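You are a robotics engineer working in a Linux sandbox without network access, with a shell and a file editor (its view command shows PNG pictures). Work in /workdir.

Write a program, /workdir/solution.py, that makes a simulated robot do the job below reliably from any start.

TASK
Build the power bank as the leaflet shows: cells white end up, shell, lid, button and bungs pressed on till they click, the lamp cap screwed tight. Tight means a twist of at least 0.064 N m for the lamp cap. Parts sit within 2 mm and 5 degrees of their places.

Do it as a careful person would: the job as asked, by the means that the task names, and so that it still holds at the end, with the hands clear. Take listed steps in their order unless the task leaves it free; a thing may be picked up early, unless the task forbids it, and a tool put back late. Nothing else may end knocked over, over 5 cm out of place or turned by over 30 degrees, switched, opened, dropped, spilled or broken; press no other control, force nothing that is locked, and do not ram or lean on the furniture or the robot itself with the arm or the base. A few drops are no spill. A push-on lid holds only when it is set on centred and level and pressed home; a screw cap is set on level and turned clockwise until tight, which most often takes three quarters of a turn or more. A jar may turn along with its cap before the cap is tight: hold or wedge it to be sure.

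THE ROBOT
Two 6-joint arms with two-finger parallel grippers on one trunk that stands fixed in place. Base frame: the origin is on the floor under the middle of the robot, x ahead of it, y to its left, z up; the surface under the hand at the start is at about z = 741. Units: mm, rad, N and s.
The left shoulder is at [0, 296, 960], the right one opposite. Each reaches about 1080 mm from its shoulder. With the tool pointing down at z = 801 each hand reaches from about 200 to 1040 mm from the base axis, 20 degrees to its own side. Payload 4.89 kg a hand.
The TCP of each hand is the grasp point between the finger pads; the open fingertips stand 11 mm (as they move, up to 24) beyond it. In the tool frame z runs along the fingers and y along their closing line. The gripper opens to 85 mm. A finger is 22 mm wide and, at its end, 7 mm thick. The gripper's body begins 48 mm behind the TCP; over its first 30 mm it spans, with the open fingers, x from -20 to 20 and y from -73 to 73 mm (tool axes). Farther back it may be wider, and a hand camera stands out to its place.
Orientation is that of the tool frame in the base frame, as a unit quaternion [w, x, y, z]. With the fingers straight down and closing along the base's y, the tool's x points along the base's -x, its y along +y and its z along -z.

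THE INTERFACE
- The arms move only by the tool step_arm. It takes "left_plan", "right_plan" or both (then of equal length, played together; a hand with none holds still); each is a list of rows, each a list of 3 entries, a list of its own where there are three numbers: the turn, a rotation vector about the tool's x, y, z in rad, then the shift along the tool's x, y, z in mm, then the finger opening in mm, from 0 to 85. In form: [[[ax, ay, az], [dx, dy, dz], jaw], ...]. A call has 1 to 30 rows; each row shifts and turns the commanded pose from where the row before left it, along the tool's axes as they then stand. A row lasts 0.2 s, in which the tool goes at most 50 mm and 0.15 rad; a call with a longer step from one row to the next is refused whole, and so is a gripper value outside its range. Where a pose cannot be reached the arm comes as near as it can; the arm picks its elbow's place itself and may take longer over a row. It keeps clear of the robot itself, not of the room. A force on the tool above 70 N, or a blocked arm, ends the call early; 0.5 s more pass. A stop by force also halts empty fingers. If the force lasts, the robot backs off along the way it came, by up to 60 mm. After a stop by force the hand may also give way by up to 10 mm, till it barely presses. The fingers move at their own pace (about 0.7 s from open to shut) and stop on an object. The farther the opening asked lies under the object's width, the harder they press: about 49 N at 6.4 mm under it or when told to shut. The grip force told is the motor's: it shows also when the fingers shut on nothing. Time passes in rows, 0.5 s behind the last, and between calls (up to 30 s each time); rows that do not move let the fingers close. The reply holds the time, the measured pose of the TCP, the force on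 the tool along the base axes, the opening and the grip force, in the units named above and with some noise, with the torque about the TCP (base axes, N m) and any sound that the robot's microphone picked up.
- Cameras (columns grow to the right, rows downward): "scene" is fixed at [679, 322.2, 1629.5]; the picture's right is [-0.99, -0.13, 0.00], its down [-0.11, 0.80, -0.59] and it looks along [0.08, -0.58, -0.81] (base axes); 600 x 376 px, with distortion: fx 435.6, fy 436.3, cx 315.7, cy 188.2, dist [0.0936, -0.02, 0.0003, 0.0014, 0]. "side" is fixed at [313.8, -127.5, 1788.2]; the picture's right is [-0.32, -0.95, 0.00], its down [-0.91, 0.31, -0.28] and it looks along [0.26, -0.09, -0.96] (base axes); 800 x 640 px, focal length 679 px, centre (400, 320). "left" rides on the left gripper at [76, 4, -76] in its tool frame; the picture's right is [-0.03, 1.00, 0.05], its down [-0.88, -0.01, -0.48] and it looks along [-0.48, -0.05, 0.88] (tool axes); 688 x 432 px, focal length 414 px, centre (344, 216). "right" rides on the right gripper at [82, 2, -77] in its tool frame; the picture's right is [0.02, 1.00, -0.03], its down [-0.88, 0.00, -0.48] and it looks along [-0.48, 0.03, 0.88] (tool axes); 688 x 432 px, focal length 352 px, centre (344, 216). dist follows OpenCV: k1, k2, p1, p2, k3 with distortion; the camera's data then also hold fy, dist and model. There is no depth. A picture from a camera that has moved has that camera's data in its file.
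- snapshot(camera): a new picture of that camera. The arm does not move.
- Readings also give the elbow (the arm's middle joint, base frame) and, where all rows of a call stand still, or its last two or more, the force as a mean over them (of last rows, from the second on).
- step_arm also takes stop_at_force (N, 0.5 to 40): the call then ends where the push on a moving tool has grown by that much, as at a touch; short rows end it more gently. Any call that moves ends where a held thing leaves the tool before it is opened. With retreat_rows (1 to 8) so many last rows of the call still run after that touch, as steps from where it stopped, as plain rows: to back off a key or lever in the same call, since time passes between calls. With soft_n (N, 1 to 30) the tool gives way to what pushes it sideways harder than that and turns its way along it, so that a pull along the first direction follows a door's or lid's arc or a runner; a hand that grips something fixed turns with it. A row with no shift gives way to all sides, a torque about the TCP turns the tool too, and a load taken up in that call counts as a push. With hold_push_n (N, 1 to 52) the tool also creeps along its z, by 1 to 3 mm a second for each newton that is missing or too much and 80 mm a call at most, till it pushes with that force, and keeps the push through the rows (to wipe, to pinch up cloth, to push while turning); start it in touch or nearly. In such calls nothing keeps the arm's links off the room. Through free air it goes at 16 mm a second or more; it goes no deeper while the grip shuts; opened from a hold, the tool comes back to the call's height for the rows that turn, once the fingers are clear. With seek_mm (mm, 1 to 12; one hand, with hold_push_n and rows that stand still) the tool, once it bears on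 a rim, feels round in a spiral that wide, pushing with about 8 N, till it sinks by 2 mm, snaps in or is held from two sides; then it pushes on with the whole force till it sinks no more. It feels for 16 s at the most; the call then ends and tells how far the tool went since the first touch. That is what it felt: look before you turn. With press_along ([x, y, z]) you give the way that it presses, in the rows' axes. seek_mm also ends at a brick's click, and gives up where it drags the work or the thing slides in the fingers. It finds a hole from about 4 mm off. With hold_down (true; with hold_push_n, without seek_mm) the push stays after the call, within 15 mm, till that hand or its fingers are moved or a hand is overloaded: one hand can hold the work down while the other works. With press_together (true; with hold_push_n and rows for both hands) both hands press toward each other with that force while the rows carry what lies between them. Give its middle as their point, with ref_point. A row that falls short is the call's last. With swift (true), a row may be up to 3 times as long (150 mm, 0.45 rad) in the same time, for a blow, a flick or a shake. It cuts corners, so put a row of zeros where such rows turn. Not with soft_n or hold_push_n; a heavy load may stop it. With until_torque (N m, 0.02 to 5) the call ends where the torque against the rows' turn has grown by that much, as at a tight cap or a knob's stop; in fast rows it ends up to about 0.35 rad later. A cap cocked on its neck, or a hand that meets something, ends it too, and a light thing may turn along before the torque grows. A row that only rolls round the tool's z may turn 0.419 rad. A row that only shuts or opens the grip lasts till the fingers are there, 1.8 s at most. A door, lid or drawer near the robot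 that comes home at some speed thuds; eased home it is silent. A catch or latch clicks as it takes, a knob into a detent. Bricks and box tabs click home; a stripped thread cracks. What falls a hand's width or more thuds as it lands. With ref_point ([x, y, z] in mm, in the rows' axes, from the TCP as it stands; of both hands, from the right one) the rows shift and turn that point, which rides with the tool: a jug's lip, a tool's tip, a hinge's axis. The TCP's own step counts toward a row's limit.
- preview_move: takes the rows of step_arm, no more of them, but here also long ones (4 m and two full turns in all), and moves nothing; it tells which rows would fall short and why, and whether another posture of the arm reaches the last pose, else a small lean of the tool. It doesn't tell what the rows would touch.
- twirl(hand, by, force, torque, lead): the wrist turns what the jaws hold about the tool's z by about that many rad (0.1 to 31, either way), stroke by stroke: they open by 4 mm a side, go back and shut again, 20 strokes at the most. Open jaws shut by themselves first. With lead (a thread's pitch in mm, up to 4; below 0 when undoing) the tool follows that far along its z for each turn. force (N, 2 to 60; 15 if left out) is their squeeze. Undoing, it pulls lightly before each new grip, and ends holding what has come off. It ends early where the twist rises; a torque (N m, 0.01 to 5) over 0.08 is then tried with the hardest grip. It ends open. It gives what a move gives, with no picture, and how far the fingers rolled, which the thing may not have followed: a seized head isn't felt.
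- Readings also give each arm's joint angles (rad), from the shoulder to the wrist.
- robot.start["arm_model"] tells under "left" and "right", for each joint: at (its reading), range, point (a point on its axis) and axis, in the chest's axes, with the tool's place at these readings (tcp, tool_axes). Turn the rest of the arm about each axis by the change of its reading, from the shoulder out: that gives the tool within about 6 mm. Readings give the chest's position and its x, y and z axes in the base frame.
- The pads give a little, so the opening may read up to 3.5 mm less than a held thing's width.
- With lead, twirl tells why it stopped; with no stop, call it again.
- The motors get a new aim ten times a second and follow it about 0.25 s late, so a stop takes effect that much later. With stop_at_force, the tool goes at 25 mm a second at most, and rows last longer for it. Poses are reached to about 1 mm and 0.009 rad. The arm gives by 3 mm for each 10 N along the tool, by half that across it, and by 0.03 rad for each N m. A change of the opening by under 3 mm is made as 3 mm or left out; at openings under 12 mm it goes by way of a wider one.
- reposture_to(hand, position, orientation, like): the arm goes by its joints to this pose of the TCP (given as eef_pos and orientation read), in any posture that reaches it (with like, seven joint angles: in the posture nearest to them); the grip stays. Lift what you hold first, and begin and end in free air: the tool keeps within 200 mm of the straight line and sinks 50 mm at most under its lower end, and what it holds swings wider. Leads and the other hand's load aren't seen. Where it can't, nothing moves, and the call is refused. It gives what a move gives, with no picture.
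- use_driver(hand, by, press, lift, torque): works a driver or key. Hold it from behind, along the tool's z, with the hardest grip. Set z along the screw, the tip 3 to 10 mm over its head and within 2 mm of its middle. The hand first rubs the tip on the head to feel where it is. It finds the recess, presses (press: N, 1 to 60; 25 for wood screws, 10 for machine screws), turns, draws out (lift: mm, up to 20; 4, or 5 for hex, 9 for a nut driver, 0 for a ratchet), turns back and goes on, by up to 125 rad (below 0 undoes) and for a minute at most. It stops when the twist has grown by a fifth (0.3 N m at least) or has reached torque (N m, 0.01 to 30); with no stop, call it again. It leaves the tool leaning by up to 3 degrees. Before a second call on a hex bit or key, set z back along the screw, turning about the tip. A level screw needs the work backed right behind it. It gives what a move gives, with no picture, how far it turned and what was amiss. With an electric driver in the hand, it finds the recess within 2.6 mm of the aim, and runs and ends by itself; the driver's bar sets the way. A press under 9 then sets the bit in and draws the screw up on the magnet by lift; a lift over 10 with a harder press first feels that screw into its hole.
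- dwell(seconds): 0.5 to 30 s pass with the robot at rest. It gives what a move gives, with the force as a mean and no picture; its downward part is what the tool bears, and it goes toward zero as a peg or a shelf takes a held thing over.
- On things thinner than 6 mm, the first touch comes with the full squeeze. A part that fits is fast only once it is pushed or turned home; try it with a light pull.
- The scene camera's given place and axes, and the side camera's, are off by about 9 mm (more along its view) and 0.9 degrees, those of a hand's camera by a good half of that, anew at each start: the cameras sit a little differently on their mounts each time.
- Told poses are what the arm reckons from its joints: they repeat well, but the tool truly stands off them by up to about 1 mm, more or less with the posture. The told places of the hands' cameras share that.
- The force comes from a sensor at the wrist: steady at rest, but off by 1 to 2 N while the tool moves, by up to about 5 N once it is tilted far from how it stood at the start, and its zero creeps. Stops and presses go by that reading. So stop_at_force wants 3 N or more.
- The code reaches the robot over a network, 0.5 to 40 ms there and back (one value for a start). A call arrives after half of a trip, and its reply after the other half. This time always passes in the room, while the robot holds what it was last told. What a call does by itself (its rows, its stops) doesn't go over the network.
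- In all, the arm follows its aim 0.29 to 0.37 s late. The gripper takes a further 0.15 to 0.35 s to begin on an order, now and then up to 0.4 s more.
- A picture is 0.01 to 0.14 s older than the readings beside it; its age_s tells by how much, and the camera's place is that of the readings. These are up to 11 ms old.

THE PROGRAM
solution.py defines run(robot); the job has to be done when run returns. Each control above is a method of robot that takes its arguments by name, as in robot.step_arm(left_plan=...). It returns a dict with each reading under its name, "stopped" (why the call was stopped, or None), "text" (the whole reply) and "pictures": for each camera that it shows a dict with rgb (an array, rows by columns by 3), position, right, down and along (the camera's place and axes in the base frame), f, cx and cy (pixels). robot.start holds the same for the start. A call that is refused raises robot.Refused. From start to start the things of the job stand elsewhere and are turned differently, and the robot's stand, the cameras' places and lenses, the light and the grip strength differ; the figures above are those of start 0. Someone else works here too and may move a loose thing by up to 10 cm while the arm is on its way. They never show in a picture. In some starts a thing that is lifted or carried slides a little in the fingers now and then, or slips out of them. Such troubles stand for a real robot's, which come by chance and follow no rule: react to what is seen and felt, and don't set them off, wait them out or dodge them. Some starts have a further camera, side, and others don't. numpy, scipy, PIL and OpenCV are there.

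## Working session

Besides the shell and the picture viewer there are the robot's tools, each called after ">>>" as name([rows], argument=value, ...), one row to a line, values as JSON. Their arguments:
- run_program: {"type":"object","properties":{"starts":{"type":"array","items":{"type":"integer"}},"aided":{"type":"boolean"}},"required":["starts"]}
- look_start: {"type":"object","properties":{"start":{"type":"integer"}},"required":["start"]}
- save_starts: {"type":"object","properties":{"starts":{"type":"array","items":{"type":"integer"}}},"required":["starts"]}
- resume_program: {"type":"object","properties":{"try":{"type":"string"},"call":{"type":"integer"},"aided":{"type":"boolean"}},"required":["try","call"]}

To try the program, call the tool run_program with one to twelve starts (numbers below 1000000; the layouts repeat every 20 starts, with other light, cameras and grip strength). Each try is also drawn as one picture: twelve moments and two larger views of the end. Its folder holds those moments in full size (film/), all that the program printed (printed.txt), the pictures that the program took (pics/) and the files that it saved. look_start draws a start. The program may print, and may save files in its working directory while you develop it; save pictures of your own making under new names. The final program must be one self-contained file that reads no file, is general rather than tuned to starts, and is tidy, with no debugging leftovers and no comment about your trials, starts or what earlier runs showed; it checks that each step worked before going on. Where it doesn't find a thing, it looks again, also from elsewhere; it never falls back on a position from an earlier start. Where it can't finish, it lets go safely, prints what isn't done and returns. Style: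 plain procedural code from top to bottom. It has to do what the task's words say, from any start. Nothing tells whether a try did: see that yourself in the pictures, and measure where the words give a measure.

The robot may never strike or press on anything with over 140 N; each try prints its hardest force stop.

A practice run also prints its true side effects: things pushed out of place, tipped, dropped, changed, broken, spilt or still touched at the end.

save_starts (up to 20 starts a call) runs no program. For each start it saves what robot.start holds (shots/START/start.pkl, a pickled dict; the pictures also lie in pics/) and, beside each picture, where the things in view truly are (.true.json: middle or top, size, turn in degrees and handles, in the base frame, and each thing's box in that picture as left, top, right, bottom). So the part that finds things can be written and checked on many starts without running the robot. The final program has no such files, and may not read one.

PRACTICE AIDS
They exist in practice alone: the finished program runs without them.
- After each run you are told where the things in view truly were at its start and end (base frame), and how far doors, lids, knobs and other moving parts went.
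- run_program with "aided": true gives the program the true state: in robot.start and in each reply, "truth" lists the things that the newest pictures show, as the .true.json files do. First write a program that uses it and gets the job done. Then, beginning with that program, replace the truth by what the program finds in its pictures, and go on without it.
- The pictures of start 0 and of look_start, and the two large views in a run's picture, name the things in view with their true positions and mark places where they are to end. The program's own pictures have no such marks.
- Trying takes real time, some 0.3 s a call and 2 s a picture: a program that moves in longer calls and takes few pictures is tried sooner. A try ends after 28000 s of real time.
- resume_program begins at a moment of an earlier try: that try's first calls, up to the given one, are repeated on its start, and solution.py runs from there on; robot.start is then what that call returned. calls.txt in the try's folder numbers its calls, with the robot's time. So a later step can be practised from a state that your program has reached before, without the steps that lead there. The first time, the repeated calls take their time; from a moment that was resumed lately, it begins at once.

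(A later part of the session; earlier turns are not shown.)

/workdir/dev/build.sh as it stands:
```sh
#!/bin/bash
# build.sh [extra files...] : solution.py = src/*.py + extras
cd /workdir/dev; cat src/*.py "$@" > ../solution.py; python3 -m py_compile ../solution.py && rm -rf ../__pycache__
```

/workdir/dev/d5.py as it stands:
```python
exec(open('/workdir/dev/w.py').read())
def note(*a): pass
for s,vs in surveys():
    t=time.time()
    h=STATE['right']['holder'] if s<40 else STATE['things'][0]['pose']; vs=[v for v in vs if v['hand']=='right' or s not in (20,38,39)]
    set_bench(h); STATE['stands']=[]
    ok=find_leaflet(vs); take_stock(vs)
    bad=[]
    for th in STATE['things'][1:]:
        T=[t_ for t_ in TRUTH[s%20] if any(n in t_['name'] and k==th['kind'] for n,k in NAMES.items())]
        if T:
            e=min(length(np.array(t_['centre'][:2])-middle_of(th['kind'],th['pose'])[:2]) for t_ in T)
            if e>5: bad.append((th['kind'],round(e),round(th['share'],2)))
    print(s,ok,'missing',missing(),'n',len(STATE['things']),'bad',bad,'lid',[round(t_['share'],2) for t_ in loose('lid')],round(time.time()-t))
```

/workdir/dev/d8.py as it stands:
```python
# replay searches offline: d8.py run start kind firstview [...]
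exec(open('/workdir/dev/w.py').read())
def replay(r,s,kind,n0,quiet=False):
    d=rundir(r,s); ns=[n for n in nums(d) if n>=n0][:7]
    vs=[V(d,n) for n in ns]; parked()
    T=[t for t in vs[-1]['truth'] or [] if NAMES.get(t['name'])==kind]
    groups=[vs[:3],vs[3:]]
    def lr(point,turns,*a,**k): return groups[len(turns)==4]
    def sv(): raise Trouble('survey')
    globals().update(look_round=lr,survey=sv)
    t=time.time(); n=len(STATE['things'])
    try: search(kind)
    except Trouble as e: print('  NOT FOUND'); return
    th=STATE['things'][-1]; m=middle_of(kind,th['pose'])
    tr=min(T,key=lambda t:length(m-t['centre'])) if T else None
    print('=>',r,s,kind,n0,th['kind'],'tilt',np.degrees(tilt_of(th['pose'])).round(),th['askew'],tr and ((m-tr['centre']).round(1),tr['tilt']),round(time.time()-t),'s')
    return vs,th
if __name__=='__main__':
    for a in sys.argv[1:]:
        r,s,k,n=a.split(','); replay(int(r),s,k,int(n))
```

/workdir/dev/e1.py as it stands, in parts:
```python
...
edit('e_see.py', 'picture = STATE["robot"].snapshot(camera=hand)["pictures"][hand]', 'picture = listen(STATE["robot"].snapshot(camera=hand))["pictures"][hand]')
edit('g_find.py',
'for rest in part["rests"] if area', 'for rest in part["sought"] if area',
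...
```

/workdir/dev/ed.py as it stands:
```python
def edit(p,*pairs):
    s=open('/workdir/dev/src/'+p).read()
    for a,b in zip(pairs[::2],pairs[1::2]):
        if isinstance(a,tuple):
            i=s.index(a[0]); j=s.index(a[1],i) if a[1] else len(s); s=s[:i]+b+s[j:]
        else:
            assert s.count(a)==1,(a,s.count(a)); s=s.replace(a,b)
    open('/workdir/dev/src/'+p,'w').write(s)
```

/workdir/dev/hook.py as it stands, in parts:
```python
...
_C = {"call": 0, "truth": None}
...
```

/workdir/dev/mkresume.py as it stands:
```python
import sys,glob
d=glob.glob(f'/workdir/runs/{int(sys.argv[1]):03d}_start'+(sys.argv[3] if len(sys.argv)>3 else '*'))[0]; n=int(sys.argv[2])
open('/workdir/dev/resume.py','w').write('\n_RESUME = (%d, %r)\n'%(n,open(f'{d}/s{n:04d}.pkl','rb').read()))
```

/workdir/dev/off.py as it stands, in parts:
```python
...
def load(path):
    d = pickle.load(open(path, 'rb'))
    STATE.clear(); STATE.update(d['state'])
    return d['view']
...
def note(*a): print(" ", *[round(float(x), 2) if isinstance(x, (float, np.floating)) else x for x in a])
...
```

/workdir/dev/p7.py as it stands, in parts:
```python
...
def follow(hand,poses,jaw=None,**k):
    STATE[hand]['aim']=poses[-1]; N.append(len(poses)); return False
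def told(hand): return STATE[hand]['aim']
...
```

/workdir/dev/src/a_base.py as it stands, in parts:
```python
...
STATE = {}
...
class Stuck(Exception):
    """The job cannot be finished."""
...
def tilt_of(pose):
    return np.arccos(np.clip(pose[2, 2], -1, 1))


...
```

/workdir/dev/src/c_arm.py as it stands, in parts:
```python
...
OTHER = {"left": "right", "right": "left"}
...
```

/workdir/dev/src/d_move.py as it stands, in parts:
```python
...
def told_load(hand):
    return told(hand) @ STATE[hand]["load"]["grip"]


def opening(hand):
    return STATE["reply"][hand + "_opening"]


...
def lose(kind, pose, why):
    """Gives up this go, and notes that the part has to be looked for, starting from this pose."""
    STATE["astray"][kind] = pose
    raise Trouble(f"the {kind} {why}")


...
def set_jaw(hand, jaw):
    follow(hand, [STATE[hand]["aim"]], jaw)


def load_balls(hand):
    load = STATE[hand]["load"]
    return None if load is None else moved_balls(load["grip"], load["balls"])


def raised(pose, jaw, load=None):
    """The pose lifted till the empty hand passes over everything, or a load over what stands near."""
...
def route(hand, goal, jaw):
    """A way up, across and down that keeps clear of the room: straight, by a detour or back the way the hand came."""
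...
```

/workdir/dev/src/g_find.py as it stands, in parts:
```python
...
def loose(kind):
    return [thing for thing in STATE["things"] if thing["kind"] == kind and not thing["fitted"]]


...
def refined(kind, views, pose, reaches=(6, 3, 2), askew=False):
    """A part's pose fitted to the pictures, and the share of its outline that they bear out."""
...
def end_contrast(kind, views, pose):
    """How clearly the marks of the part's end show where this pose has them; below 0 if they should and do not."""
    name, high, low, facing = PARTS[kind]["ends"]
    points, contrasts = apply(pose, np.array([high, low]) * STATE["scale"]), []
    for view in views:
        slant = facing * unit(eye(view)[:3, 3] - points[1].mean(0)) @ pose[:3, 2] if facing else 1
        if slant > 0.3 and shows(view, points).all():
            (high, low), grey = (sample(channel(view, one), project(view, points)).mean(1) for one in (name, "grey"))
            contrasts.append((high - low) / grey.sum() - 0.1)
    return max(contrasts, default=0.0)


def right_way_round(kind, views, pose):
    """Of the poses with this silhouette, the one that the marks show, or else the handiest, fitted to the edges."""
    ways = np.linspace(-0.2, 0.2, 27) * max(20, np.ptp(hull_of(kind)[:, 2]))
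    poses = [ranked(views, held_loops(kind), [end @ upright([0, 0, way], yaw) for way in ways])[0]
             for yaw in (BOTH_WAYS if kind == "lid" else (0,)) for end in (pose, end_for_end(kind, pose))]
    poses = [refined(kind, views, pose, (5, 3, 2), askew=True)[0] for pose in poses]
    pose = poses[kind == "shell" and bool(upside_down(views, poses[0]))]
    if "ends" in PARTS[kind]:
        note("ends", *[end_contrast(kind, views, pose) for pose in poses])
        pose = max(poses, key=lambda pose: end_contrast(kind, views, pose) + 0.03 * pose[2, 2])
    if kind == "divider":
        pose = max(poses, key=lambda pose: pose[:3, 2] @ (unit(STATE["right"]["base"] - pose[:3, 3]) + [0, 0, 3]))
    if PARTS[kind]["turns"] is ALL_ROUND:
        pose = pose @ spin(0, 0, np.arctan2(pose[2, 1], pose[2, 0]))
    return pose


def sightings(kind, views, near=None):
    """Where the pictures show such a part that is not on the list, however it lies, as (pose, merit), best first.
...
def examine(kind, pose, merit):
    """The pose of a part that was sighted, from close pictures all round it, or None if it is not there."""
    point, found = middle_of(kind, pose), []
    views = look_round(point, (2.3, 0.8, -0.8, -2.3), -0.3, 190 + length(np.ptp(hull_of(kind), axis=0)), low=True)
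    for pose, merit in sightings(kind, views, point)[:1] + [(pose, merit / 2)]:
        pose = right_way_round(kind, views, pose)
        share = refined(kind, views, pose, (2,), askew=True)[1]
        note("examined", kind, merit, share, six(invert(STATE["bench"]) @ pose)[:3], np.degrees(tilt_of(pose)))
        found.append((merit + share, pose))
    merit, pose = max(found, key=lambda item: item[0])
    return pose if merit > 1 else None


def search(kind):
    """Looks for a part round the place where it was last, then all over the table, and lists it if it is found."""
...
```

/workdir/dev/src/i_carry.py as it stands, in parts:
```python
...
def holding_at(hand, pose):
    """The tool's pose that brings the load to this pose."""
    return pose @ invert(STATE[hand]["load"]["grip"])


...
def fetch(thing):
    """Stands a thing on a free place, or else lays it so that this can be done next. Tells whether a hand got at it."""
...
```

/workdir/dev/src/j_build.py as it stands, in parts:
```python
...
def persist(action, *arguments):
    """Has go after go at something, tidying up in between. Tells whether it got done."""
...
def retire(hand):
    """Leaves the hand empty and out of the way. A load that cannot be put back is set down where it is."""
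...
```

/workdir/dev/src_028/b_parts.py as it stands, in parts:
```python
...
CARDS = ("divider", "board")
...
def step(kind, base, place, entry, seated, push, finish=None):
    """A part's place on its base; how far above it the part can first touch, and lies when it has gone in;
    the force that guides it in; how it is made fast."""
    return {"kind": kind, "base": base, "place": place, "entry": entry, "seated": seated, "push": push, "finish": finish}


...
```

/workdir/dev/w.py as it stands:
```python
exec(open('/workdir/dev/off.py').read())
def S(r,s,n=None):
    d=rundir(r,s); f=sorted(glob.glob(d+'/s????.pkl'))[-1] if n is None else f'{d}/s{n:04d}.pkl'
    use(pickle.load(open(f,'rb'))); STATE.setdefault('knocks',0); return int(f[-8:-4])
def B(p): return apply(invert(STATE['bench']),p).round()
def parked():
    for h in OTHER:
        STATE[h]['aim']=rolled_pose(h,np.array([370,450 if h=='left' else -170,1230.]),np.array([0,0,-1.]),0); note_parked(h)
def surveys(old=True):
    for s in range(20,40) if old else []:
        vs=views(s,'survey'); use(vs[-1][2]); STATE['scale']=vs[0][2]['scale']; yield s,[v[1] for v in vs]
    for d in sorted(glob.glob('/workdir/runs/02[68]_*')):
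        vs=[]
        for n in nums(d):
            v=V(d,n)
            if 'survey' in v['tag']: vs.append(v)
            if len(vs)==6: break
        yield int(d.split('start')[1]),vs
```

View /workdir/dev/v.png

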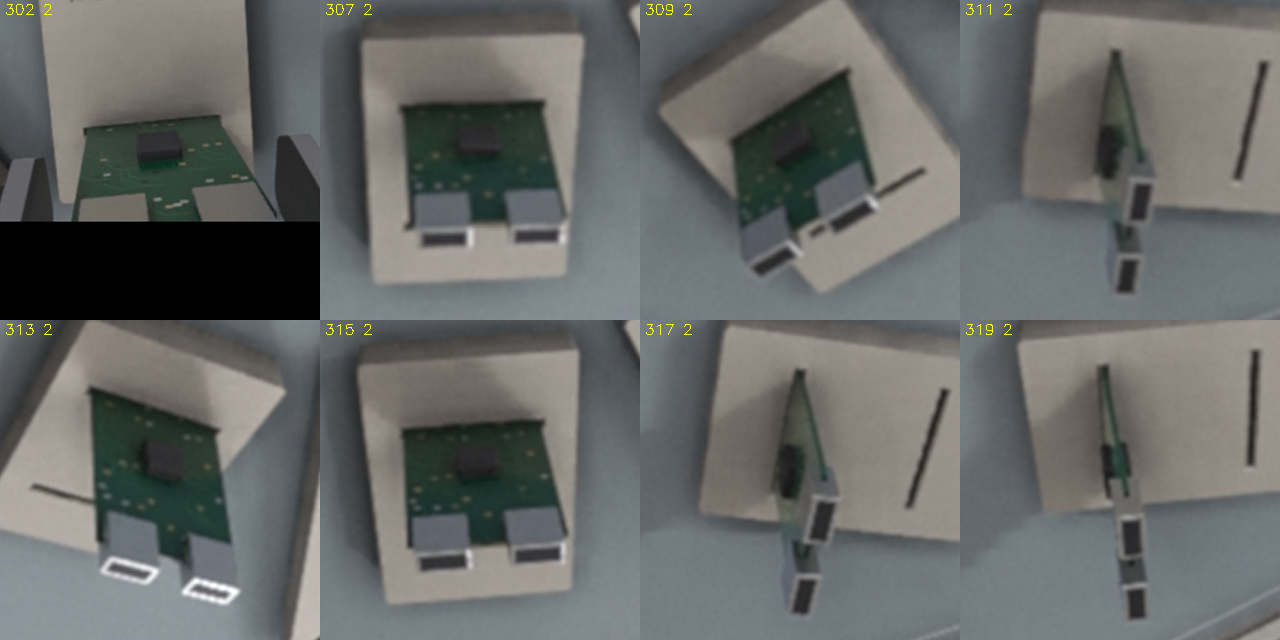

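```bash
cd /workdir/dev; python3 - <<'E'
from ed import edit
edit('g_find.py','''    poses = [refined(kind, views, pose, (5, 3, 2), askew=True)[0] for pose in poses]
''','''    poses, shares = zip(*[refined(kind, views, pose, (5, 3, 2), askew=True) for pose in poses])
''','''        note("ends", *[end_contrast(kind, views, pose) for pose in poses])
        pose = max(poses, key=lambda pose: end_contrast(kind, views, pose) + 0.03 * pose[2, 2])
''','''        note("ends", *[end_contrast(kind, views, pose) for pose in poses], "shares", *shares)
        pose = poses[np.argmax([end_contrast(kind, views, pose) + share / 2 + 0.03 * pose[2, 2]
                                for pose, share in zip(poses, shares)])]
''','grey.sum() - 0.1)','grey.sum() - 0.15)')
E
python3 d8.py 34,104,lid,105 34,104,spacer,179 34,104,cap,219 33,104,cap,175 31,114,plate,419 31,100,button,494 31,111,board,305 31,102,lid,509 | grep -v sighting; grep -h -E "ends|examined" ../runs/0{29,30,31}_*/notes.txt | head -60
```

```text
  ends -0.05 0.0 -0.09 0.0 shares 0.64 0.85 0.64 0.85
  examined lid 0.84 0.85 [-214.4 -245.1   14.7] 178.95
  ends -0.05 0.0 -0.08 0.0 shares 0.55 0.85 0.37 0.85
  examined lid 0.41 0.85 [-214.4 -245.1   14.7] 178.95
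=> 34 104 lid 105 lid tilt 180.0 True (array([ 0.2,  0.4, -1. ]), 180) 3 s
  ends 0.0 0.41 shares 0.54 0.59
  examined spacer 0.66 0.62 [  52.9 -280.5   14.9] 179.96
  ends 0.41 0.0 shares 0.6 0.55
  examined spacer 0.36 0.61 [  52.9 -280.5   15. ] 179.85
=> 34 104 spacer 179 spacer tilt 180.0 True (array([-0.4,  0.4,  3. ]), 180) 4 s
  ends 0.39 0.0 shares 0.96 0.96
  examined cap 0.94 0.96 [  -4.8 -185.5   15. ] 179.84
  ends 0.39 0.0 shares 0.93 0.95
  examined cap 0.48 0.96 [  -4.8 -185.5   15. ] 179.94
=> 34 104 cap 219 cap tilt 180.0 True (array([-0.5,  0.7,  2.6]), 180) 9 s
  ends 0.42 0.0 shares 0.95 0.96
  examined cap 0.96 0.96 [ 147.5 -134.7   15.1] 179.98
  ends 0.42 0.0 shares 0.96 0.96
  examined cap 0.48 0.95 [ 147.5 -134.7   15. ] 179.93
=> 33 104 cap 175 cap tilt 180.0 True (array([-0. ,  0.7,  2.6]), 180) 7 s
  ends -0.15 0.0 shares 0.7 0.98
  examined plate 0.93 0.97 [ -9.9 140.4  10.9] 177.05
  ends -0.15 0.0 shares 0.71 0.98
  examined plate 0.43 0.99 [ -9.9 140.4  10.9] 177.1
=> 31 114 plate 419 plate tilt 180.0 True (array([-0.2, -0.6,  0.4]), 177) 1 s
  ends 0.0 -0.15 shares 1.0 1.0
  examined button 0.97 1.0 [ -71.4 -263.6    0.6] 1.51
  ends 0.0 -0.15 shares 1.0 1.0
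  examined button 0.46 1.0 [ -71.4 -263.5    0.6] 0.57
=> 31 100 button 494 button tilt 0.0 False (array([-0.7,  1.1, -0.8]), 0) 1 s
  ends -0.16 0.02 shares 0.18 0.28
  examined board 0.64 0.27 [-172.2   67.8   64.3] 169.06
  ends -0.11 0.01 shares 0.38 0.28
  examined board 0.47 0.29 [-177.3   71.4   57.5] 177.91
  ends -0.16 0.02 shares 0.18 0.28
  examined board 0.64 0.27 [-172.2   67.8   64.3] 169.06
  ends -0.13 0.01 shares 0.0 0.33
  examined board 0.22 0.31 [-186.7   51.8   34.9] 90.8
  NOT FOUND
  ends -0.09 0.0 0.39 0.0 shares 0.72 0.71 0.92 0.71
  examined lid 0.89 0.92 [-213.4 -219.7   -1.3] 0.23
  ends 0.39 0.0 -0.09 0.0 shares 0.92 0.72 0.72 0.72
  examined lid 0.48 0.92 [-213.4 -219.7   -1.3] 0.24
=> 31 102 lid 509 lid tilt 0.0 False (array([1.4, 0.6, 0.6]), 0) 3 s
401 examined plate 0.82 0.89 [-267.6  121.3    1.1] 1.15
488 examined shell 0.81 0.61 [ -38.4 -210.    26.1] 90.97
522 examined shell 0.8 0.63 [ -35.9 -209.9   26. ] 90.44
569 examined shell 0.79 0.68 [ -79.3 -208.5    0.7] 0.36
756 examined bung 0.9 0.76 [139.  -23.9   6. ] 90.62
863 examined bung 0.9 0.76 [ -83.9 -194.     6. ] 88.78
986 examined bung 0.9 0.79 [ -47.1 -215.4    5.8] 90.25
1126 examined bung 0.91 0.71 [ -88.7 -177.7    6.1] 89.1
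1162 examined bung 0.9 0.8 [ -72.4 -216.6    6.1] 88.81
1203 examined bung 0.9 0.72 [ -25.8 -189.2    5.7] 89.11
1332 examined bung 0.91 0.77 [ -84.3 -188.5    5.9] 88.83
1373 examined bung 0.91 0.81 [ -60.1 -222.8    6. ] 88.86
1415 examined bung 0.9 0.79 [ -88.2 -183.5    6. ] 89.42
1564 examined bung 0.87 0.48 [ -66.9 -220.8   13.9] 175.0
1581 examined bung 0.89 0.79 [ -70.4 -215.9    5.7] 88.95
1620 examined bung 0.91 0.73 [ -28.  -185.2    6. ] 90.09
491 examined shell 0.73 0.7 [ -84.4 -263.4    0.4] 0.59
2164 examined bung 0.84 0.65 [24.  63.5  2.2] 6.75
2180 examined bung 0.84 0.62 [23.7 63.5  2.2] 8.22
2196 examined bung 0.85 0.64 [24.  63.5  1.6] 5.79
2212 examined bung 0.85 0.64 [24.1 63.7  2.1] 6.08
2228 examined bung 0.85 0.63 [23.8 63.3  2.2] 7.4
2244 examined bung 0.85 0.62 [23.9 63.5  1.8] 6.85
2261 examined bung 0.85 0.64 [24.2 63.7  2.4] 7.16
2277 examined bung 0.85 0.66 [24.  63.7  2. ] 6.82
2293 examined bung 0.85 0.64 [23.8 63.6  2.2] 7.31
2309 examined bung 0.85 0.63 [23.9 63.5  2.1] 6.59
2325 examined bung 0.84 0.65 [24.1 63.3  2.4] 6.42
406 examined plate 0.79 0.73 [-3.1 71.1  0.2] 0.41
1801 examined bung 0.93 0.88 [  59.7 -135.8    1.6] 2.76
197 ends 0.0 0.26
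197 examined cell 0.65 0.8 [-291.3  -68.5    4.4] 0.04
473 examined shell 0.82 0.55 [ -24.6 -200.    26.3] 90.49
522 examined shell 0.73 0.67 [ -83.9 -207.1    0.9] 0.23
651 examined bung 0.87 0.81 [117.7 -63.5   6. ] 90.42
735 examined bung 0.88 0.85 [ -76.5 -206.8    5.7] 89.32
775 examined bung 0.87 0.94 [-120.2 -168.5    0.8] 4.24
131 ends 0.01 0.14
131 examined cell 0.85 0.87 [-236.8 -176.9    8.9] 89.99
245 ends 0.21 0.0
245 examined cell 0.62 0.76 [-149.7 -115.8    6.1] 18.69
315 ends 0.0 0.2
315 examined cell 0.67 0.93 [ -79.8 -200.6    0. ] 0.2
371 ends 0.15 0.01
371 examined cell 0.84 0.88 [-234.1 -176.4    8.7] 90.02
411 ends 0.21 0.0
411 examined cell 0.66 0.93 [ -80.1 -201.    -0.1] 0.15
477 examined shell 0.92 0.75 [-124.1 -202.4   35.4] 80.08
517 examined shell 0.92 0.66 [ -87.6 -207.     0.9] 0.52
723 examined bung 0.92 0.77 [ 34.8 -78.7   0.9] 6.16
509 ends 0.0 0.0
509 examined button 0.97 1.0 [ -71.2 -263.5    9.4] 179.08
551 ends 0.01 0.57
551 examined button 0.97 0.98 [-136.5 -236.1    7.2] 86.65
593 ends 0.01 0.0
593 examined button 0.98 1.0 [ -38.6 -149.7    9.4] 178.7
640 ends 0.0 0.8
640 examined button 0.97 1.0 [-135.3 -237.9   10. ] 177.35
682 ends 0.57 0.02
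682 examined button 0.97 0.98 [ -26.9 -164.4    7.9] 97.47
```

```bash
cd /workdir/dev; python3 - <<'E'
from ed import edit
edit('g_find.py','grey.sum() - 0.15)','grey.sum() - 0.13)',
'''    for pose, merit in sightings(kind, views, point)[:1] + [(pose, merit / 2)]:
''','''    if kind in CARDS and tilt_of(pose) < 0.01 and refined(kind, views, pose)[1] > 0.7:
        return refined(kind, views, pose)[0]        # it stands in a slot, which hides its foot
    for pose, merit in sightings(kind, views, point)[:1] + [(pose, merit / 2)]:
''')
E
python3 d8.py 34,104,lid,105 31,100,button,494 31,111,board,305 31,102,lid,509 | grep -v sighting; (time python3 d5.py) 2>&1 | tail -50
```

```text
  ends -0.03 0.0 -0.07 0.0 shares 0.64 0.85 0.64 0.85
  examined lid 0.84 0.85 [-214.4 -245.1   14.7] 178.95
  ends -0.03 0.0 -0.06 0.0 shares 0.55 0.85 0.37 0.85
  examined lid 0.41 0.85 [-214.4 -245.1   14.7] 178.95
=> 34 104 lid 105 lid tilt 180.0 True (array([ 0.2,  0.4, -1. ]), 180) 3 s
  ends 0.0 -0.13 shares 1.0 1.0
  examined button 0.97 1.0 [ -71.4 -263.6    0.6] 1.51
  ends 0.0 -0.13 shares 1.0 1.0
  examined button 0.46 1.0 [ -71.4 -263.5    0.6] 0.57
=> 31 100 button 494 button tilt 0.0 False (array([-0.7,  1.1, -0.8]), 0) 1 s
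=> 31 111 board 305 board tilt 0.0 False (array([ 0.9,  0.3, -1.1]), 2) 1 s
  ends -0.07 0.0 0.41 0.0 shares 0.72 0.71 0.92 0.71
  examined lid 0.89 0.92 [-213.4 -219.7   -1.3] 0.23
  ends 0.41 0.0 -0.07 0.0 shares 0.92 0.72 0.72 0.72
  examined lid 0.48 0.92 [-213.4 -219.7   -1.3] 0.24
=> 31 102 lid 509 lid tilt 0.0 False (array([1.4, 0.6, 0.6]), 0) 3 s
20 True missing [] n 19 bad [] lid [np.float64(0.98)] 5
21 True missing [] n 19 bad [] lid [np.float64(0.95)] 5
22 True missing [] n 19 bad [] lid [np.float64(0.76)] 7
23 True missing [] n 19 bad [] lid [np.float64(0.95)] 7
24 True missing [] n 19 bad [] lid [np.float64(0.93)] 7
25 True missing [] n 19 bad [] lid [np.float64(0.99)] 7
26 True missing [] n 19 bad [] lid [np.float64(0.97)] 4
27 True missing ['button'] n 18 bad [] lid [np.float64(0.88)] 4
28 True missing [] n 19 bad [] lid [np.float64(0.84)] 8
29 True missing [] n 19 bad [] lid [np.float64(0.87)] 7
30 True missing [] n 19 bad [] lid [np.float64(0.93)] 6
31 True missing ['shell'] n 18 bad [] lid [np.float64(0.94)] 6
32 True missing [] n 19 bad [] lid [np.float64(0.91)] 6
33 True missing ['shell'] n 18 bad [] lid [np.float64(0.99)] 7
34 True missing [] n 19 bad [] lid [np.float64(0.99)] 7
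35 True missing ['shell'] n 18 bad [] lid [np.float64(0.94)] 7
36 True missing [] n 19 bad [] lid [np.float64(0.98)] 6
37 True missing [] n 19 bad [] lid [np.float64(0.98)] 7
38 True missing [] n 19 bad [] lid [np.float64(0.98)] 4
39 True missing [] n 19 bad [] lid [np.float64(0.86)] 5
60 True missing [] n 19 bad [] lid [np.float64(0.91)] 6
62 True missing [] n 19 bad [] lid [np.float64(0.98)] 5
65 True missing [] n 19 bad [] lid [np.float64(0.95)] 5
71 True missing [] n 19 bad [] lid [np.float64(0.97)] 7
74 True missing [] n 19 bad [] lid [np.float64(0.93)] 6
77 True missing [] n 19 bad [] lid [np.float64(0.99)] 6
83 True missing [] n 19 bad [] lid [np.float64(0.95)] 6
86 True missing [] n 19 bad [] lid [np.float64(0.97)] 6
87 True missing ['button'] n 18 bad [] lid [np.float64(0.99)] 6
88 True missing [] n 19 bad [] lid [np.float64(0.95)] 6
89 True missing [] n 19 bad [] lid [np.float64(0.99)] 6
90 True missing [] n 19 bad [] lid [np.float64(0.98)] 6
92 True missing [] n 19 bad [] lid [np.float64(0.88)] 6
93 True missing [] n 19 bad [] lid [np.float64(0.98)] 6
95 True missing [] n 19 bad [] lid [np.float64(0.91)] 6
96 True missing [] n 19 bad [] lid [np.float64(0.98)] 6
98 True missing [] n 19 bad [] lid [np.float64(0.94)] 7
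99 True missing [] n 19 bad [] lid [np.float64(0.87)] 6

real	3m53.638s
user	3m56.843s
sys	0m0.853s
```

```bash
cd /workdir/dev; ls ../runs/031_start114/s04* ../runs/034_start104/s* ../runs/031_start100/s04*; grep -n TROUBLE ../runs/031_start114/notes.txt | head -3; python3 mkresume.py 31 418 114 && echo "_STEPS=1" >> resume.py && ./build.sh hook.py resume.py
```

```text
../runs/031_start100/s0432.pkl
../runs/031_start100/s0456.pkl
../runs/031_start100/s0476.pkl
../runs/031_start100/s0494.pkl
../runs/031_start114/s0400.pkl
../runs/031_start114/s0419.pkl
../runs/031_start114/s0445.pkl
../runs/031_start114/s0478.pkl
../runs/034_start104/s0103.pkl
../runs/034_start104/s0177.pkl
../runs/034_start104/s0217.pkl
../runs/034_start104/s0231.pkl
../runs/034_start104/solution.py
68:364 TROUBLE the spacer slipped out of the fingers stopped in row 9 (right hand): the held thing left the tool; the commanded pose is now the measured one None
80:418 TROUBLE the plate slipped out of the fingers stopped in row 6 (right hand): the held thing left the tool; the commanded pose is now the measured one None
86:444 TROUBLE the plate was not gripped as it should be None NoneTraceback (most recent call last):
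  File "/workdir/dev/mkresume.py", line 3, in <module>
    open('/workdir/dev/resume.py','w').write('\n_RESUME = (%d, %r)\n'%(n,open(f'{d}/s{n:04d}.pkl','rb').read()))
                                                                         ~~~~^^^^^^^^^^^^^^^^^^^^^^^^^^
FileNotFoundError: [Errno 2] No such file or directory: '/workdir/runs/031_start114/s0418.pkl'
```

```bash
cd /workdir/dev; python3 mkresume.py 31 419 114 && echo "_STEPS=1" >> resume.py && ./build.sh hook.py resume.py
```

```text
(no output)
```

>>> resume_program(try="031_start114", call=419, aided=true)

```text
start 114: the program ran to its end; ended at 1030 s after 152 calls; force stops 0; side effects: none; picture: runs/035_start114/film.png
truly, at the start (base frame, mm): purple cell middle [506.0, -43.0, 781.0], turned -19.0 degrees; purple cell middle [696.0, 41.0, 785.0], turned 97.0 degrees; purple cell middle [649.0, 8.0, 785.0], turned -153.0 degrees; purple cell middle [690.0, 2.0, 785.0], turned 63.0 degrees; purple cell middle [643.0, -31.0, 785.0], turned 108.0 degrees; purple cell middle [684.0, -37.0, 785.0], turned 41.0 degrees; purple cell middle [638.0, -70.0, 785.0], turned -119.0 degrees; purple cell middle [576.0, -282.0, 781.0], turned 89.0 degrees; fibre divider middle [815.0, -174.0, 784.0], turned -121.0 degrees; charging board middle [793.0, -211.0, 789.0], turned -121.0 degrees; cell spacer middle [832.0, -1.0, 757.0], turned -94.0 degrees; contact plate middle [788.0, -328.0, 764.0], turned -81.0 degrees; case shell middle [779.0, -570.0, 776.0], turned -12.0 degrees; case lid middle [642.0, -537.0, 758.0], turned -96.0 degrees; lamp cap middle [526.0, -420.0, 757.0], turned -85.0 degrees; button cap middle [561.0, -446.0, 754.0], turned 93.0 degrees
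truly, at the end (base frame, mm): purple cell middle [689.0, -226.0, 793.0], turned -61.0 degrees; purple cell middle [659.0, -244.0, 793.0], turned 130.0 degrees; purple cell middle [679.0, -274.0, 793.0], turned 115.0 degrees; purple cell middle [684.0, -250.0, 793.0], turned -23.0 degrees; purple cell middle [649.0, -293.0, 793.0], turned 141.0 degrees; purple cell middle [654.0, -268.0, 793.0], turned 90.0 degrees; purple cell middle [675.0, -298.0, 793.0], turned 171.0 degrees; purple cell middle [663.0, -220.0, 793.0], turned 93.0 degrees; fibre divider middle [658.0, -313.0, 792.0], turned -102.0 degrees; charging board middle [654.0, -330.0, 797.0], turned -102.0 degrees; cell spacer middle [669.0, -259.0, 825.0], turned -102.0 degrees; contact plate middle [669.0, -259.0, 832.0], turned -102.0 degrees; case shell middle [779.0, -570.0, 776.0], turned -12.0 degrees; case lid middle [642.0, -537.0, 758.0], turned -96.0 degrees; lamp cap middle [526.0, -420.0, 757.0], turned -85.0 degrees; button cap middle [561.0, -446.0, 754.0], turned 93.0 degrees
the plate could not be reached, as the fingers met something
left: 6
```

```bash
cd /workdir/dev; cut -c1-150 ../runs/035_start114/notes.txt; cat > t5.py <<'E'

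def resumed():
    for kind in _KINDS:
        def right(kind):
            if not loose(kind): search(kind)
            thing = loose(kind)[0]
            note("now", kind, np.degrees(tilt_of(thing["pose"])), [t["tilt"] for t in _C["truth"] or [] if kind in t["name"]])
            if not thing["askew"]: return True
            if not fetch(thing): raise Stuck("no way")
        try:
            print(kind, persist(right, kind))
        except Stuck as t:
            print(t)
    for h in OTHER: retire(h)
E
python3 mkresume.py 34 231 104 && echo "_KINDS=('lid','spacer','cap')" >> resume.py && ./build.sh t5.py hook.py resume.py
```

```text
425 sighting plate 0.87 [ -9.02 140.26  14.04]
433 ends -0.13 0.0 shares 0.71 1.0
433 examined plate 0.93 0.99 [ -9.8 140.4  10.6] 177.07
433 ends -0.12 0.0 shares 0.71 0.99
433 examined plate 0.44 0.99 [ -9.8 140.5  10.6] 177.14
435 free 96 [0. 0. 0. 0.]
439 plate right 0 0 cost 13.37 share 0.98 [ 0.4  0.5 -0.6  2.7 -0.   0. ] z 11.15
451 TROUBLE the plate could not be reached, as the fingers met something None None
458 sighting plate 0.87 [ -8.75 140.16  14.04]
466 ends -0.13 0.0 shares 0.71 0.99
466 examined plate 0.93 1.0 [ -9.8 140.3  10.9] 177.05
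466 ends -0.13 0.0 shares 0.71 0.99
466 examined plate 0.44 1.0 [ -9.8 140.3  10.9] 177.09
468 free 96 [-0. -0.  0.  0.]
472 plate right 0 0 cost 13.88 share 0.98 [ 0.1  0.6 -0.3  2.8  0.2  0. ] z 11.22
476 grip 0.48 [-0.2, 0.0, 1.2]
479 in hand 1.0 1.0 [ 0.  -0.1  0.4  0. ] 
488 down 0 0 1.08 None
497 sighting plate 0.87 [ -78.75 -200.8    14.04]
506 ends -0.11 0.0 shares 0.71 0.98
506 examined plate 0.9 0.99 [ -80.4 -200.3   10.4] 179.69
506 ends -0.11 0.0 shares 0.7 0.99
506 examined plate 0.43 0.99 [ -80.4 -200.3   10.4] 179.72
508 free 96 [0.37 0.37 0.43 0.45]
510 plate right 1.0 0 cost 35.39 share 0.98 [-1.2  0.1 -1.5  0.1 -0.2  0.2] z 11.88
514 grip 0.08 [2.1, 0.6, -0.3]
517 in hand 0.99 0.99 [-0.5 -0.4  0.6  0. ] 
526 down 0 0 0.47 None
535 sighting plate 0.99 [-183.04 -225.71    5.6 ]
544 ends 0.0 0.2 shares 0.99 0.98
544 examined plate 0.91 0.98 [-183.2 -225.4   -0.2] 0.09
544 ends 0.2 0.0 shares 0.98 0.99
544 examined plate 0.5 0.98 [-183.2 -225.4   -0.3] 0.1
548 plate right 0 0 cost 1.45 share 0.98 [-0.1  0.1  0.2  0.   0.  -0. ] z 0.2
552 last look 0.98
553 grip -0.2 [-0.1, -0.4, 2.1]
556 in hand 0.78 0.8 [ 0.  -0.4 -0.7  0. ] 
564 down 0 0 -0.28 None
570 SEEN plate 0.97 [ 0.4  0.3 -0.5  0.   0.  -0. ]
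```

>>> resume_program(try="034_start104", call=231, aided=true)

```text
start 104: the program ran to its end; ended at 1337 s after 326 calls; force stops 0; side effects: none; picture: runs/036_start104/film.png
truly, at the start (base frame, mm): purple cell middle [702.0, 195.0, 765.0], turned 48.0 degrees; purple cell middle [816.0, 47.0, 765.0], turned 61.0 degrees; purple cell middle [553.0, 37.0, 769.0], turned 29.0 degrees; purple cell middle [748.0, 104.0, 765.0], turned -115.0 degrees; purple cell middle [543.0, -3.0, 769.0], turned 179.0 degrees; purple cell middle [584.0, -13.0, 769.0], turned -139.0 degrees; purple cell middle [585.0, -202.0, 765.0], turned 175.0 degrees; purple cell middle [748.0, -178.0, 765.0], turned -99.0 degrees; fibre divider middle [710.0, 27.0, 768.0], turned -90.0 degrees; charging board middle [710.0, -18.0, 773.0], turned -90.0 degrees; cell spacer middle [540.0, -275.0, 740.0], turned -4.0 degrees; contact plate middle [820.0, -119.0, 747.0], turned 80.0 degrees; case shell middle [800.0, -462.0, 773.0], turned -97.0 degrees; case lid middle [860.0, 145.0, 740.0], turned 17.0 degrees; lamp cap middle [632.0, -356.0, 740.0], turned -64.0 degrees; button cap middle [578.0, -551.0, 737.0], turned -121.0 degrees
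truly, at the end (base frame, mm): purple cell middle [702.0, 195.0, 765.0], turned 48.0 degrees; purple cell middle [816.0, 47.0, 765.0], turned 61.0 degrees; purple cell middle [553.0, 37.0, 769.0], turned 29.0 degrees; purple cell middle [748.0, 104.0, 765.0], turned -115.0 degrees; purple cell middle [543.0, -3.0, 769.0], turned 179.0 degrees; purple cell middle [584.0, -13.0, 769.0], turned -139.0 degrees; purple cell middle [585.0, -202.0, 765.0], turned 175.0 degrees; purple cell middle [748.0, -178.0, 765.0], turned -99.0 degrees; fibre divider middle [710.0, 27.0, 768.0], turned -90.0 degrees; charging board middle [710.0, -18.0, 773.0], turned -90.0 degrees; cell spacer middle [411.0, -234.0, 740.0], turned -62.0 degrees; contact plate middle [456.0, -117.0, 737.0], turned 88.0 degrees; case shell middle [800.0, -462.0, 773.0], turned -97.0 degrees; case lid middle [448.0, 80.0, 740.0], turned 61.0 degrees; lamp cap middle [404.0, -48.0, 740.0], turned 135.0 degrees; button cap middle [578.0, -551.0, 737.0], turned -121.0 degrees
lid True
spacer True
cap True
```

```bash
cd /workdir/dev; cut -c1-130 ../runs/036_start104/notes.txt | grep -v -E "ends|in hand|free"; sed -n '/^44[0-9] /p;/^45[01] /p' ../runs/035_start114/log.txt | cut -c1-260
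```

```text
238 sighting lid 0.82 [-210.22 -243.57   12.56]
247 examined lid 0.85 0.86 [-214.2 -245.1   14.7] 179.23
247 examined lid 0.41 0.86 [-214.2 -245.1   14.7] 179.17
253 sighting plate 0.91 [ -51.74 -230.2     0.96]
262 examined plate 0.88 0.99 [ -51.7 -230.3   -1.3] 0.27
262 examined plate 0.46 0.98 [ -51.7 -230.3   -1.3] 0.26
268 sighting spacer 0.69 [  52.74 -281.17    4.2 ]
277 examined spacer 0.64 0.65 [  53.  -280.4   14.9] 179.65
277 examined spacer 0.34 0.64 [  53.  -280.4   14.9] 179.59
284 sighting cap 0.95 [  -4.22 -185.66    2.51]
292 examined cap 0.97 0.95 [  -4.8 -185.7   14.9] 179.77
292 examined cap 0.48 0.95 [  -4.8 -185.6   14.9] 179.83
292 now lid 180.0 [180]
296 lid right 0.75 0 cost 23.0 share 0.92 [ 0.6 -0.6 -0.9 -0.1 -0.8 -0.1] z 15.64
307 grip 0.39 [-1.4, -3.1, 2.2]
313 down 0 0 -2.73 None
322 sighting lid 0.87 [-248.04 -244.77    7.95]
331 examined lid 0.86 0.9 [-248.4 -244.7   -1.4] 0.02
331 examined lid 0.44 0.9 [-248.4 -244.7   -1.4] 0.02
331 now lid 0.0 [0]
331 now spacer 180.0 [180]
337 spacer right 0 0 cost 4.13 share 0.51 [-0.  -0.3 -1.8 -1.8  0.2  0.1] z 16.67
343 grip -0.18 [0.2, -0.8, 0.6]
354 down 0 0 0.59 None
363 sighting spacer 0.69 [  93.37 -170.8     4.98]
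372 examined spacer 0.66 0.62 [  93.6 -170.2   15. ] 179.91
372 examined spacer 0.34 0.62 [  93.6 -170.2   15. ] 179.96
372 now spacer 180.0 [180]
380 spacer left 1.0 0 cost 31.47 share 0.44 [-0.  -0.9  0.8  0.1 -1.3 -0.1] z 14.22
390 grip -0.18 [-0.6, 0.5, 1.3]
396 down 0 0 -0.7 None
406 sighting spacer 0.99 [  66.14 -271.75   -0.19]
416 examined spacer 0.98 0.93 [  66.6 -271.5   -1.4] 0.16
416 examined spacer 0.49 0.93 [  66.6 -271.5   -1.4] 0.17
416 now spacer 0.0 [0]
416 now cap 180.0 [180, 0]
420 cap right 1.0 3 cost 21.62 share 0.97 [ 0.   0.4  0.9 -0.1  0.2 -2.2] z 14.01
431 grip 0.19 [-0.3, -3.0, -0.5]
442 down 0 0 -0.41 None
452 sighting cap 0.92 [ -17.23 -166.74    3.56]
460 examined cap 0.98 0.96 [ -17.6 -167.    15.1] 179.87
460 examined cap 0.46 0.96 [ -17.6 -167.    15.1] 179.87
460 now cap 180.0 [180, 0]
464 cap right 1.0 3 cost 23.38 share 0.97 [ 0.1 -0.   1.  -0.3  0.2  7. ] z 14.15
474 grip -0.21 [1.5, 2.6, 3.4]
482 down 0 0 -1.01 None
492 sighting cap 0.47 [-202.43  -96.8     6.15]
501 examined cap 0.24 0.2 [-200.9  -96.6   14.8] 172.04
501 sighting cap 0.0 [ -44.   -168.     33.31]
513 sighting cap 0.58 [ -44.41 -166.83   11.3 ]
521 examined cap 0.56 0.8 [ -52.3 -166.5   13.8] 89.96
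521 examined cap 0.29 0.8 [ -52.3 -166.5   13.8] 90.12
521 now cap 90.0 [90, 0]
527 cap right -0.2 -3 cost 7.89 share 0.79 [1.  0.3 0.5 0.  0.1 1.8] z 14.83
532 grip 0.19 [0.1, 0.9, 1.8]
537 down 0 0 -9.24 None
546 sighting cap 0.97 [-119.3  -283.88   -0.55]
555 examined cap 0.99 0.91 [-119.1 -284.1   -0.5] 0.33
555 examined cap 0.49 0.9 [-119.1 -284.1   -0.5] 0.35
555 now cap 0.0 [0, 0]
440 step_ r  761.7 [805.7, -295.8, 835.3] F [-0.2, -0.4, 1.2] M [0.08, 0.02, 0.0] o 48.4 0.0 
441 step_ r {'stop_at_force': 8} 763.5 [806.7, -293.1, 806.5] F [0.1, -0.4, 0.9] M [0.08, 0.04, 0.0] o 48.4 0.1 
442 step_ r  764.4 [806.7, -293.2, 805.4] F [0.3, -0.4, 1.1] M [0.1, 0.09, 0.02] o 48.4 0.0 
443 step_ r  765.2 [805.4, -293.6, 805.0] F [0.5, -0.3, 0.8] M [0.07, 0.09, 0.0] o 48.4 0.1 
444 step_ r  766.0 [805.9, -292.8, 805.4] F [0.1, 0.1, 1.2] M [0.01, 0.04, -0.02] o 48.4 0.0 
445 step_ r  766.8 [806.7, -293.4, 806.3] F [0.0, -0.1, 0.7] M [0.03, 0.02, 0.0] o 48.4 0.0 
446 step_ r  767.6 [806.3, -294.1, 805.2] F [0.3, 0.2, 0.8] M [0.0, 0.07, 0.02] o 48.4 0.0 
447 step_ r  768.5 [805.5, -292.8, 805.5] F [0.2, 0.0, 0.5] M [0.03, 0.05, 0.01] o 48.4 0.2 
448 step_ r  769.3 [805.5, -292.9, 805.3] F [0.3, 0.0, 0.3] M [0.01, 0.07, 0.0] o 48.4 0.0 
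449 step_ r {'stop_at_force': 6} 771.7 [805.6, -294.4, 778.8] F [0.4, 0.4, 1.6] M [-0.01, 0.08, 0.0] o 48.4 0.5 stopped in row 8 (right hand): the force on the tool changed by as much as was asked; the commanded pose now lies on the row's line, as far along as
450 step_ r  772.6 [805.6, -294.5, 778.9] F [0.4, 0.3, 1.5] M [0.0, 0.08, 0.0] o 48.4 0.1 
451 step_ r  774.6 [806.8, -292.0, 835.5] F [0.2, 0.4, 0.1] M [-0.04, 0.08, -0.02] o 48.4 0.0 
```

```bash
cd /workdir/dev; for d in ../runs/0{26,28,31}_*; do echo "${d##*/}: $(grep -c SLID $d/notes.txt) slid; $(grep -o 'the [a-z]* slipped' $d/notes.txt | cut -d' ' -f2 | tr '\n' ' ')"; done; ls ../runs/031_start104/s02* ../runs/031_start105/s02*; grep -n "divider\|board" ../runs/031_start104/notes.txt ../runs/031_start105/notes.txt | cut -c1-120
```

```text
026_start60: 0 slid; cell cell 
026_start62: 0 slid; 
026_start65: 0 slid; 
026_start71: 0 slid; 
026_start74: 0 slid; 
026_start77: 0 slid; 
028_start83: 0 slid; 
028_start86: 0 slid; 
028_start87: 0 slid; spacer 
028_start88: 0 slid; cell 
028_start89: 0 slid; 
028_start90: 0 slid; 
028_start92: 0 slid; 
028_start93: 0 slid; 
028_start95: 0 slid; 
028_start96: 0 slid; cell 
028_start98: 0 slid; 
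028_start99: 0 slid; 
031_start100: 1 slid; 
031_start101: 3 slid; 
031_start102: 1 slid; cell 
031_start104: 1 slid; 
031_start105: 1 slid; 
031_start106: 0 slid; 
031_start107: 1 slid; spacer 
031_start109: 1 slid; 
031_start110: 3 slid; 
031_start111: 0 slid; 
031_start114: 0 slid; spacer plate 
031_start116: 0 slid; bung bung bung 
../runs/031_start104/s0213.pkl
../runs/031_start104/s0237.pkl
../runs/031_start104/s0265.pkl
../runs/031_start104/s0294.pkl
../runs/031_start105/s0205.pkl
../runs/031_start105/s0233.pkl
../runs/031_start105/s0256.pkl
../runs/031_start105/s0281.pkl
../runs/031_start104/notes.txt:51:269 divider right 0 0 cost 0.97 share 0.74 [1.1 1.7 3.3 0.  0.  1.1] z 3.22
../runs/031_start104/notes.txt:56:294 SEEN divider 0.77 [ 0.2 -0.1  0.2  0.  -0.2 -0. ]
../runs/031_start104/notes.txt:57:298 board right 0 0 cost 0.79 share 1.0 [ 0.6 -0.2  0.   0.   0.   0.1] z 4.02
../runs/031_start104/notes.txt:62:328 SEEN board 0.58 [-0.2  0.6 -0.1  0.   3.7 -0.4]
../runs/031_start105/notes.txt:57:287 divider left 0 0 cost 3.95 share 0.76 [0.5 0.1 0.4 0.  0.  0.4] z 4.28
../runs/031_start105/notes.txt:62:312 SEEN divider 0.62 [ 0.5  0.4 -0.   0.  -0.5 -0.5]
../runs/031_start105/notes.txt:63:319 board right -0.2 0 cost 2.45 share 1.0 [-0.2  0.  -0.3  0.   0.  -0.7] z 3.68
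../runs/031_start105/notes.txt:72:367 SEEN board 0.61 [-0.6 -0.4 -0.  -0.  -1.3 -0. ]
```

```bash
cd /workdir/dev; cat > t6.py <<'E'

_lower = lower
def lower(hand, goal, step):
    kind = step["kind"]
    if step["place"] is not None and kind in _DROPS:
        _DROPS.remove(kind)
        poses = route(hand, raised(holding_at(hand, goal), STATE[hand]["jaw"], load_balls(hand)), STATE[hand]["jaw"])
        n = max(2, int(len(poses) * np.random.default_rng(_C["call"] + globals().get("_SEED", 0)).uniform(0.15, 0.9)))
        follow(hand, poses[:n])
        note("DROP", kind, n, len(poses), told_load(hand)[2, 3] - STATE["table"])
        load, STATE[hand]["load"] = STATE[hand]["load"], None
        set_jaw(hand, min(85, opening(hand) + 10))
        lose(kind, told(hand) @ load["grip"], "was let fall")
    return _lower(hand, goal, step)
E
python3 mkresume.py 31 265 104 && echo "_DROPS=['divider','board']; _STEPS=2" >> resume.py && ./build.sh t6.py hook.py resume.py
```

```text
(no output)
```

>>> resume_program(try="031_start104", call=265, aided=true)

```text
start 104: the program crashed; ended at 612 s after 74 calls; force stops 0; side effects: bank divider is still touched; picture: runs/037_start104/film.png
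truly, at the start (base frame, mm): purple cell middle [702.0, 195.0, 765.0], turned 48.0 degrees; purple cell middle [816.0, 47.0, 765.0], turned 61.0 degrees; purple cell middle [553.0, 37.0, 769.0], turned 29.0 degrees; purple cell middle [748.0, 104.0, 765.0], turned -115.0 degrees; purple cell middle [543.0, -3.0, 769.0], turned 179.0 degrees; purple cell middle [584.0, -13.0, 769.0], turned -139.0 degrees; purple cell middle [585.0, -202.0, 765.0], turned 175.0 degrees; purple cell middle [748.0, -178.0, 765.0], turned -99.0 degrees; fibre divider middle [710.0, 27.0, 768.0], turned -90.0 degrees; charging board middle [710.0, -18.0, 773.0], turned -90.0 degrees; cell spacer middle [540.0, -275.0, 740.0], turned -4.0 degrees; contact plate middle [820.0, -119.0, 747.0], turned 80.0 degrees; case shell middle [800.0, -462.0, 773.0], turned -97.0 degrees; case lid middle [860.0, 145.0, 740.0], turned 17.0 degrees; lamp cap middle [632.0, -356.0, 740.0], turned -64.0 degrees; button cap middle [578.0, -551.0, 737.0], turned -121.0 degrees
truly, at the end (base frame, mm): purple cell middle [671.0, -172.0, 777.0], turned 90.0 degrees; purple cell middle [696.0, -198.0, 777.0], turned -16.0 degrees; purple cell middle [700.0, -122.0, 777.0], turned -3.0 degrees; purple cell middle [673.0, -146.0, 777.0], turned -72.0 degrees; purple cell middle [673.0, -121.0, 777.0], turned 162.0 degrees; purple cell middle [698.0, -147.0, 777.0], turned 144.0 degrees; purple cell middle [697.0, -172.0, 777.0], turned 113.0 degrees; purple cell middle [671.0, -198.0, 777.0], turned -42.0 degrees; fibre divider middle [684.0, -216.0, 874.0], turned -93.0 degrees; charging board middle [710.0, -18.0, 773.0], turned -90.0 degrees; cell spacer middle [540.0, -275.0, 740.0], turned -4.0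 degrees; contact plate middle [820.0, -119.0, 747.0], turned 80.0 degrees; case shell middle [800.0, -462.0, 773.0], turned -97.0 degrees; case lid middle [860.0, 145.0, 740.0], turned 17.0 degrees; lamp cap middle [632.0, -356.0, 740.0], turned -64.0 degrees; button cap middle [578.0, -551.0, 737.0], turned -121.0 degrees
the divider was let fall
the divider lies otherwise than it seemed
the divider was not gripped as it should be
Traceback (most recent call last):
  File "solution.py", line 1958, in run
    return globals().get("resumed", build)()
           ~~~~~~~~~~~~~~~~~~~~~~~~~~~~~~~^^
  File "solution.py", line 1943, in build
    if not persist(fit_part, step): break
           ~~~~~~~^^^^^^^^^^^^^^^^
  File "solution.py", line 1826, in persist
    if action(*arguments):
       ~~~~~~^^^^^^^^^^^^
  File "solution.py", line 1776, in fit_part
    if not lower(hand, goal, step):
           ~~~~~^^^^^^^^^^^^^^^^^^
  File "solution.py", line 1886, in lower
    return _lower(hand, goal, step)
  File "solution.py", line 1557, in lower
    look_in_hand(hand)
    ~~~~~~~~~~~~^^^^^^
  File "solution.py", line 1509, in look_in_hand
    start = ranked([view], loops, [shift(*apply(spin(0, down, 0), [0, 0, way])) @ pose
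            ~~~~~~^^^^^^^^^^^^^^^^^^^^^^^^^^^^^^^^^^^^^^^^^^^^^^^^^^^^^^^^^^^^^^^^^^^^
  File "solution.py", line 793, in ranked
    fall = signed(sample(image, pixels - 2 * normals) - sample(image, pixels + 2 * normals), loop["sign"])
                  ~~~~~~^^^^^^^^^^^^^^^^^^^^^^^^^^^^^
  File "solution.py", line 634, in sample
    return cv2.remap(image, flat, None, how).reshape(grid.shape[:-1] + image.shape[2:])
           ~~~~~~~~~^^^^^^^^^^^^^^^^^^^^^^^^
cv2.error: OpenCV(4.12.0) /io/opencv/modules/imgproc/src/imgwarp.cpp:1713: error: (-215:Assertion failed) dst.cols < SHRT_MAX && dst.rows < SHRT_MAX && src.cols < SHRT_MAX && src.rows < SHRT_MAX in function 'remap'
```

```bash
cd /workdir/dev; cut -c1-130 ../runs/037_start104/notes.txt; cat show.py; ls ../runs/037_start104/v*|xargs -n1 basename | tr '\n' ' '
```

```text
269 divider right 0 0 cost 0.97 share 0.74 [0.7 1.5 3.9 0.  0.  1.2] z 3.82
274 last look 0.69
275 grip -0.02 [0.9, -0.4, -0.1]
277 DROP divider 13 18 110.72
278 TROUBLE the divider was let fall None None
284 sighting divider 0.64 [-60.65 133.47  10.  ]
292 examined divider 0.67 0.46 [-79.1 137.3   8.4] 88.99
292 examined divider 0.32 0.35 [-21.3 129.2   0.7] 78.14
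294 divider right 1.0 0 cost 10.1 share 0.78 [-5.   1.3 -3.1  0.7 -1.  -0.1] z 3.96
294 TROUBLE the divider lies otherwise than it seemed None None
297 divider right 1.0 0 cost 11.06 share 0.78 [-0.5  0.2 -0.3 -0.1  0.1  0.2] z 3.48
308 grip -1.62 [0.7, 2.7, 3.3]
310 TROUBLE the divider was not gripped as it should be None None
318 sighting divider 0.85 [-44.97   6.04  90.  ]
327 examined divider 0.9 0.94 [-74.9   2.5  78.5] 90.12
327 examined divider 0.42 0.43 [-75.3   5.6  89.4] 89.78
329 divider right 1.0 0 cost 9.5 share 1.0 [-0.5  0.2 -0.1 -0.1  0.4  0.4] z 77.95
336 grip -0.02 [0.8, 3.3, 2.2]
# show.py run start cols scale n1 n2 ...
exec(open('/workdir/dev/off.py').read())
d=rundir(int(sys.argv[1]),sys.argv[2]); ns=[int(a) for a in sys.argv[5:]]
ims=[label(bgr(V(d,n)),n) for n in ns]; sheet(ims,int(sys.argv[3]),sc=float(sys.argv[4]))
v0267.pkl v0269.pkl v0274.pkl v0280.pkl v0282.pkl v0284.pkl v0286.pkl v0288.pkl v0290.pkl v0292.pkl v0294.pkl v0297.pkl v0314.pkl v0316.pkl v0318.pkl v0321.pkl v0323.pkl v0325.pkl v0327.pkl v0329.pkl v0339.pkl 
```

```bash
cd /workdir/dev; python3 show.py 37 104 3 0.62 282 286 292 297 316 321 327 329 339; sed -n '/^30[6-9] /p;/^31[01] /p' ../runs/037_start104/log.txt | cut -c1-200
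```

```text
306 step_ r  544.5 [806.8, -188.3, 772.9] F [0.7, 3.2, 2.9] M [-0.55, 0.16, 0.07] o 51.9 0.0 
307 step_ r {'stop_at_force': 6} 546.8 [811.7, -164.3, 757.1] F [0.9, 2.6, 3.1] M [-0.53, 0.2, 0.09] o 51.9 0.1 
308 step_ r  548.1 [811.6, -164.3, 757.0] F [0.7, 2.7, 3.3] M [-0.55, 0.19, 0.08] o 41.3 0.1 
309 step_ r  549.4 [811.7, -164.3, 757.1] F [1.0, 2.6, 3.4] M [-0.56, 0.21, 0.1] o 51.9 0.0 
310 step_ r  551.5 [802.3, -213.5, 789.6] F [1.3, 4.0, 2.8] M [-0.62, 0.23, 0.1] o 51.9 0.1 
311 step_ r  553.6 [802.1, -213.8, 887.3] F [0.6, 3.2, 2.2] M [-0.47, 0.17, 0.04] o 51.9 0.0 
```

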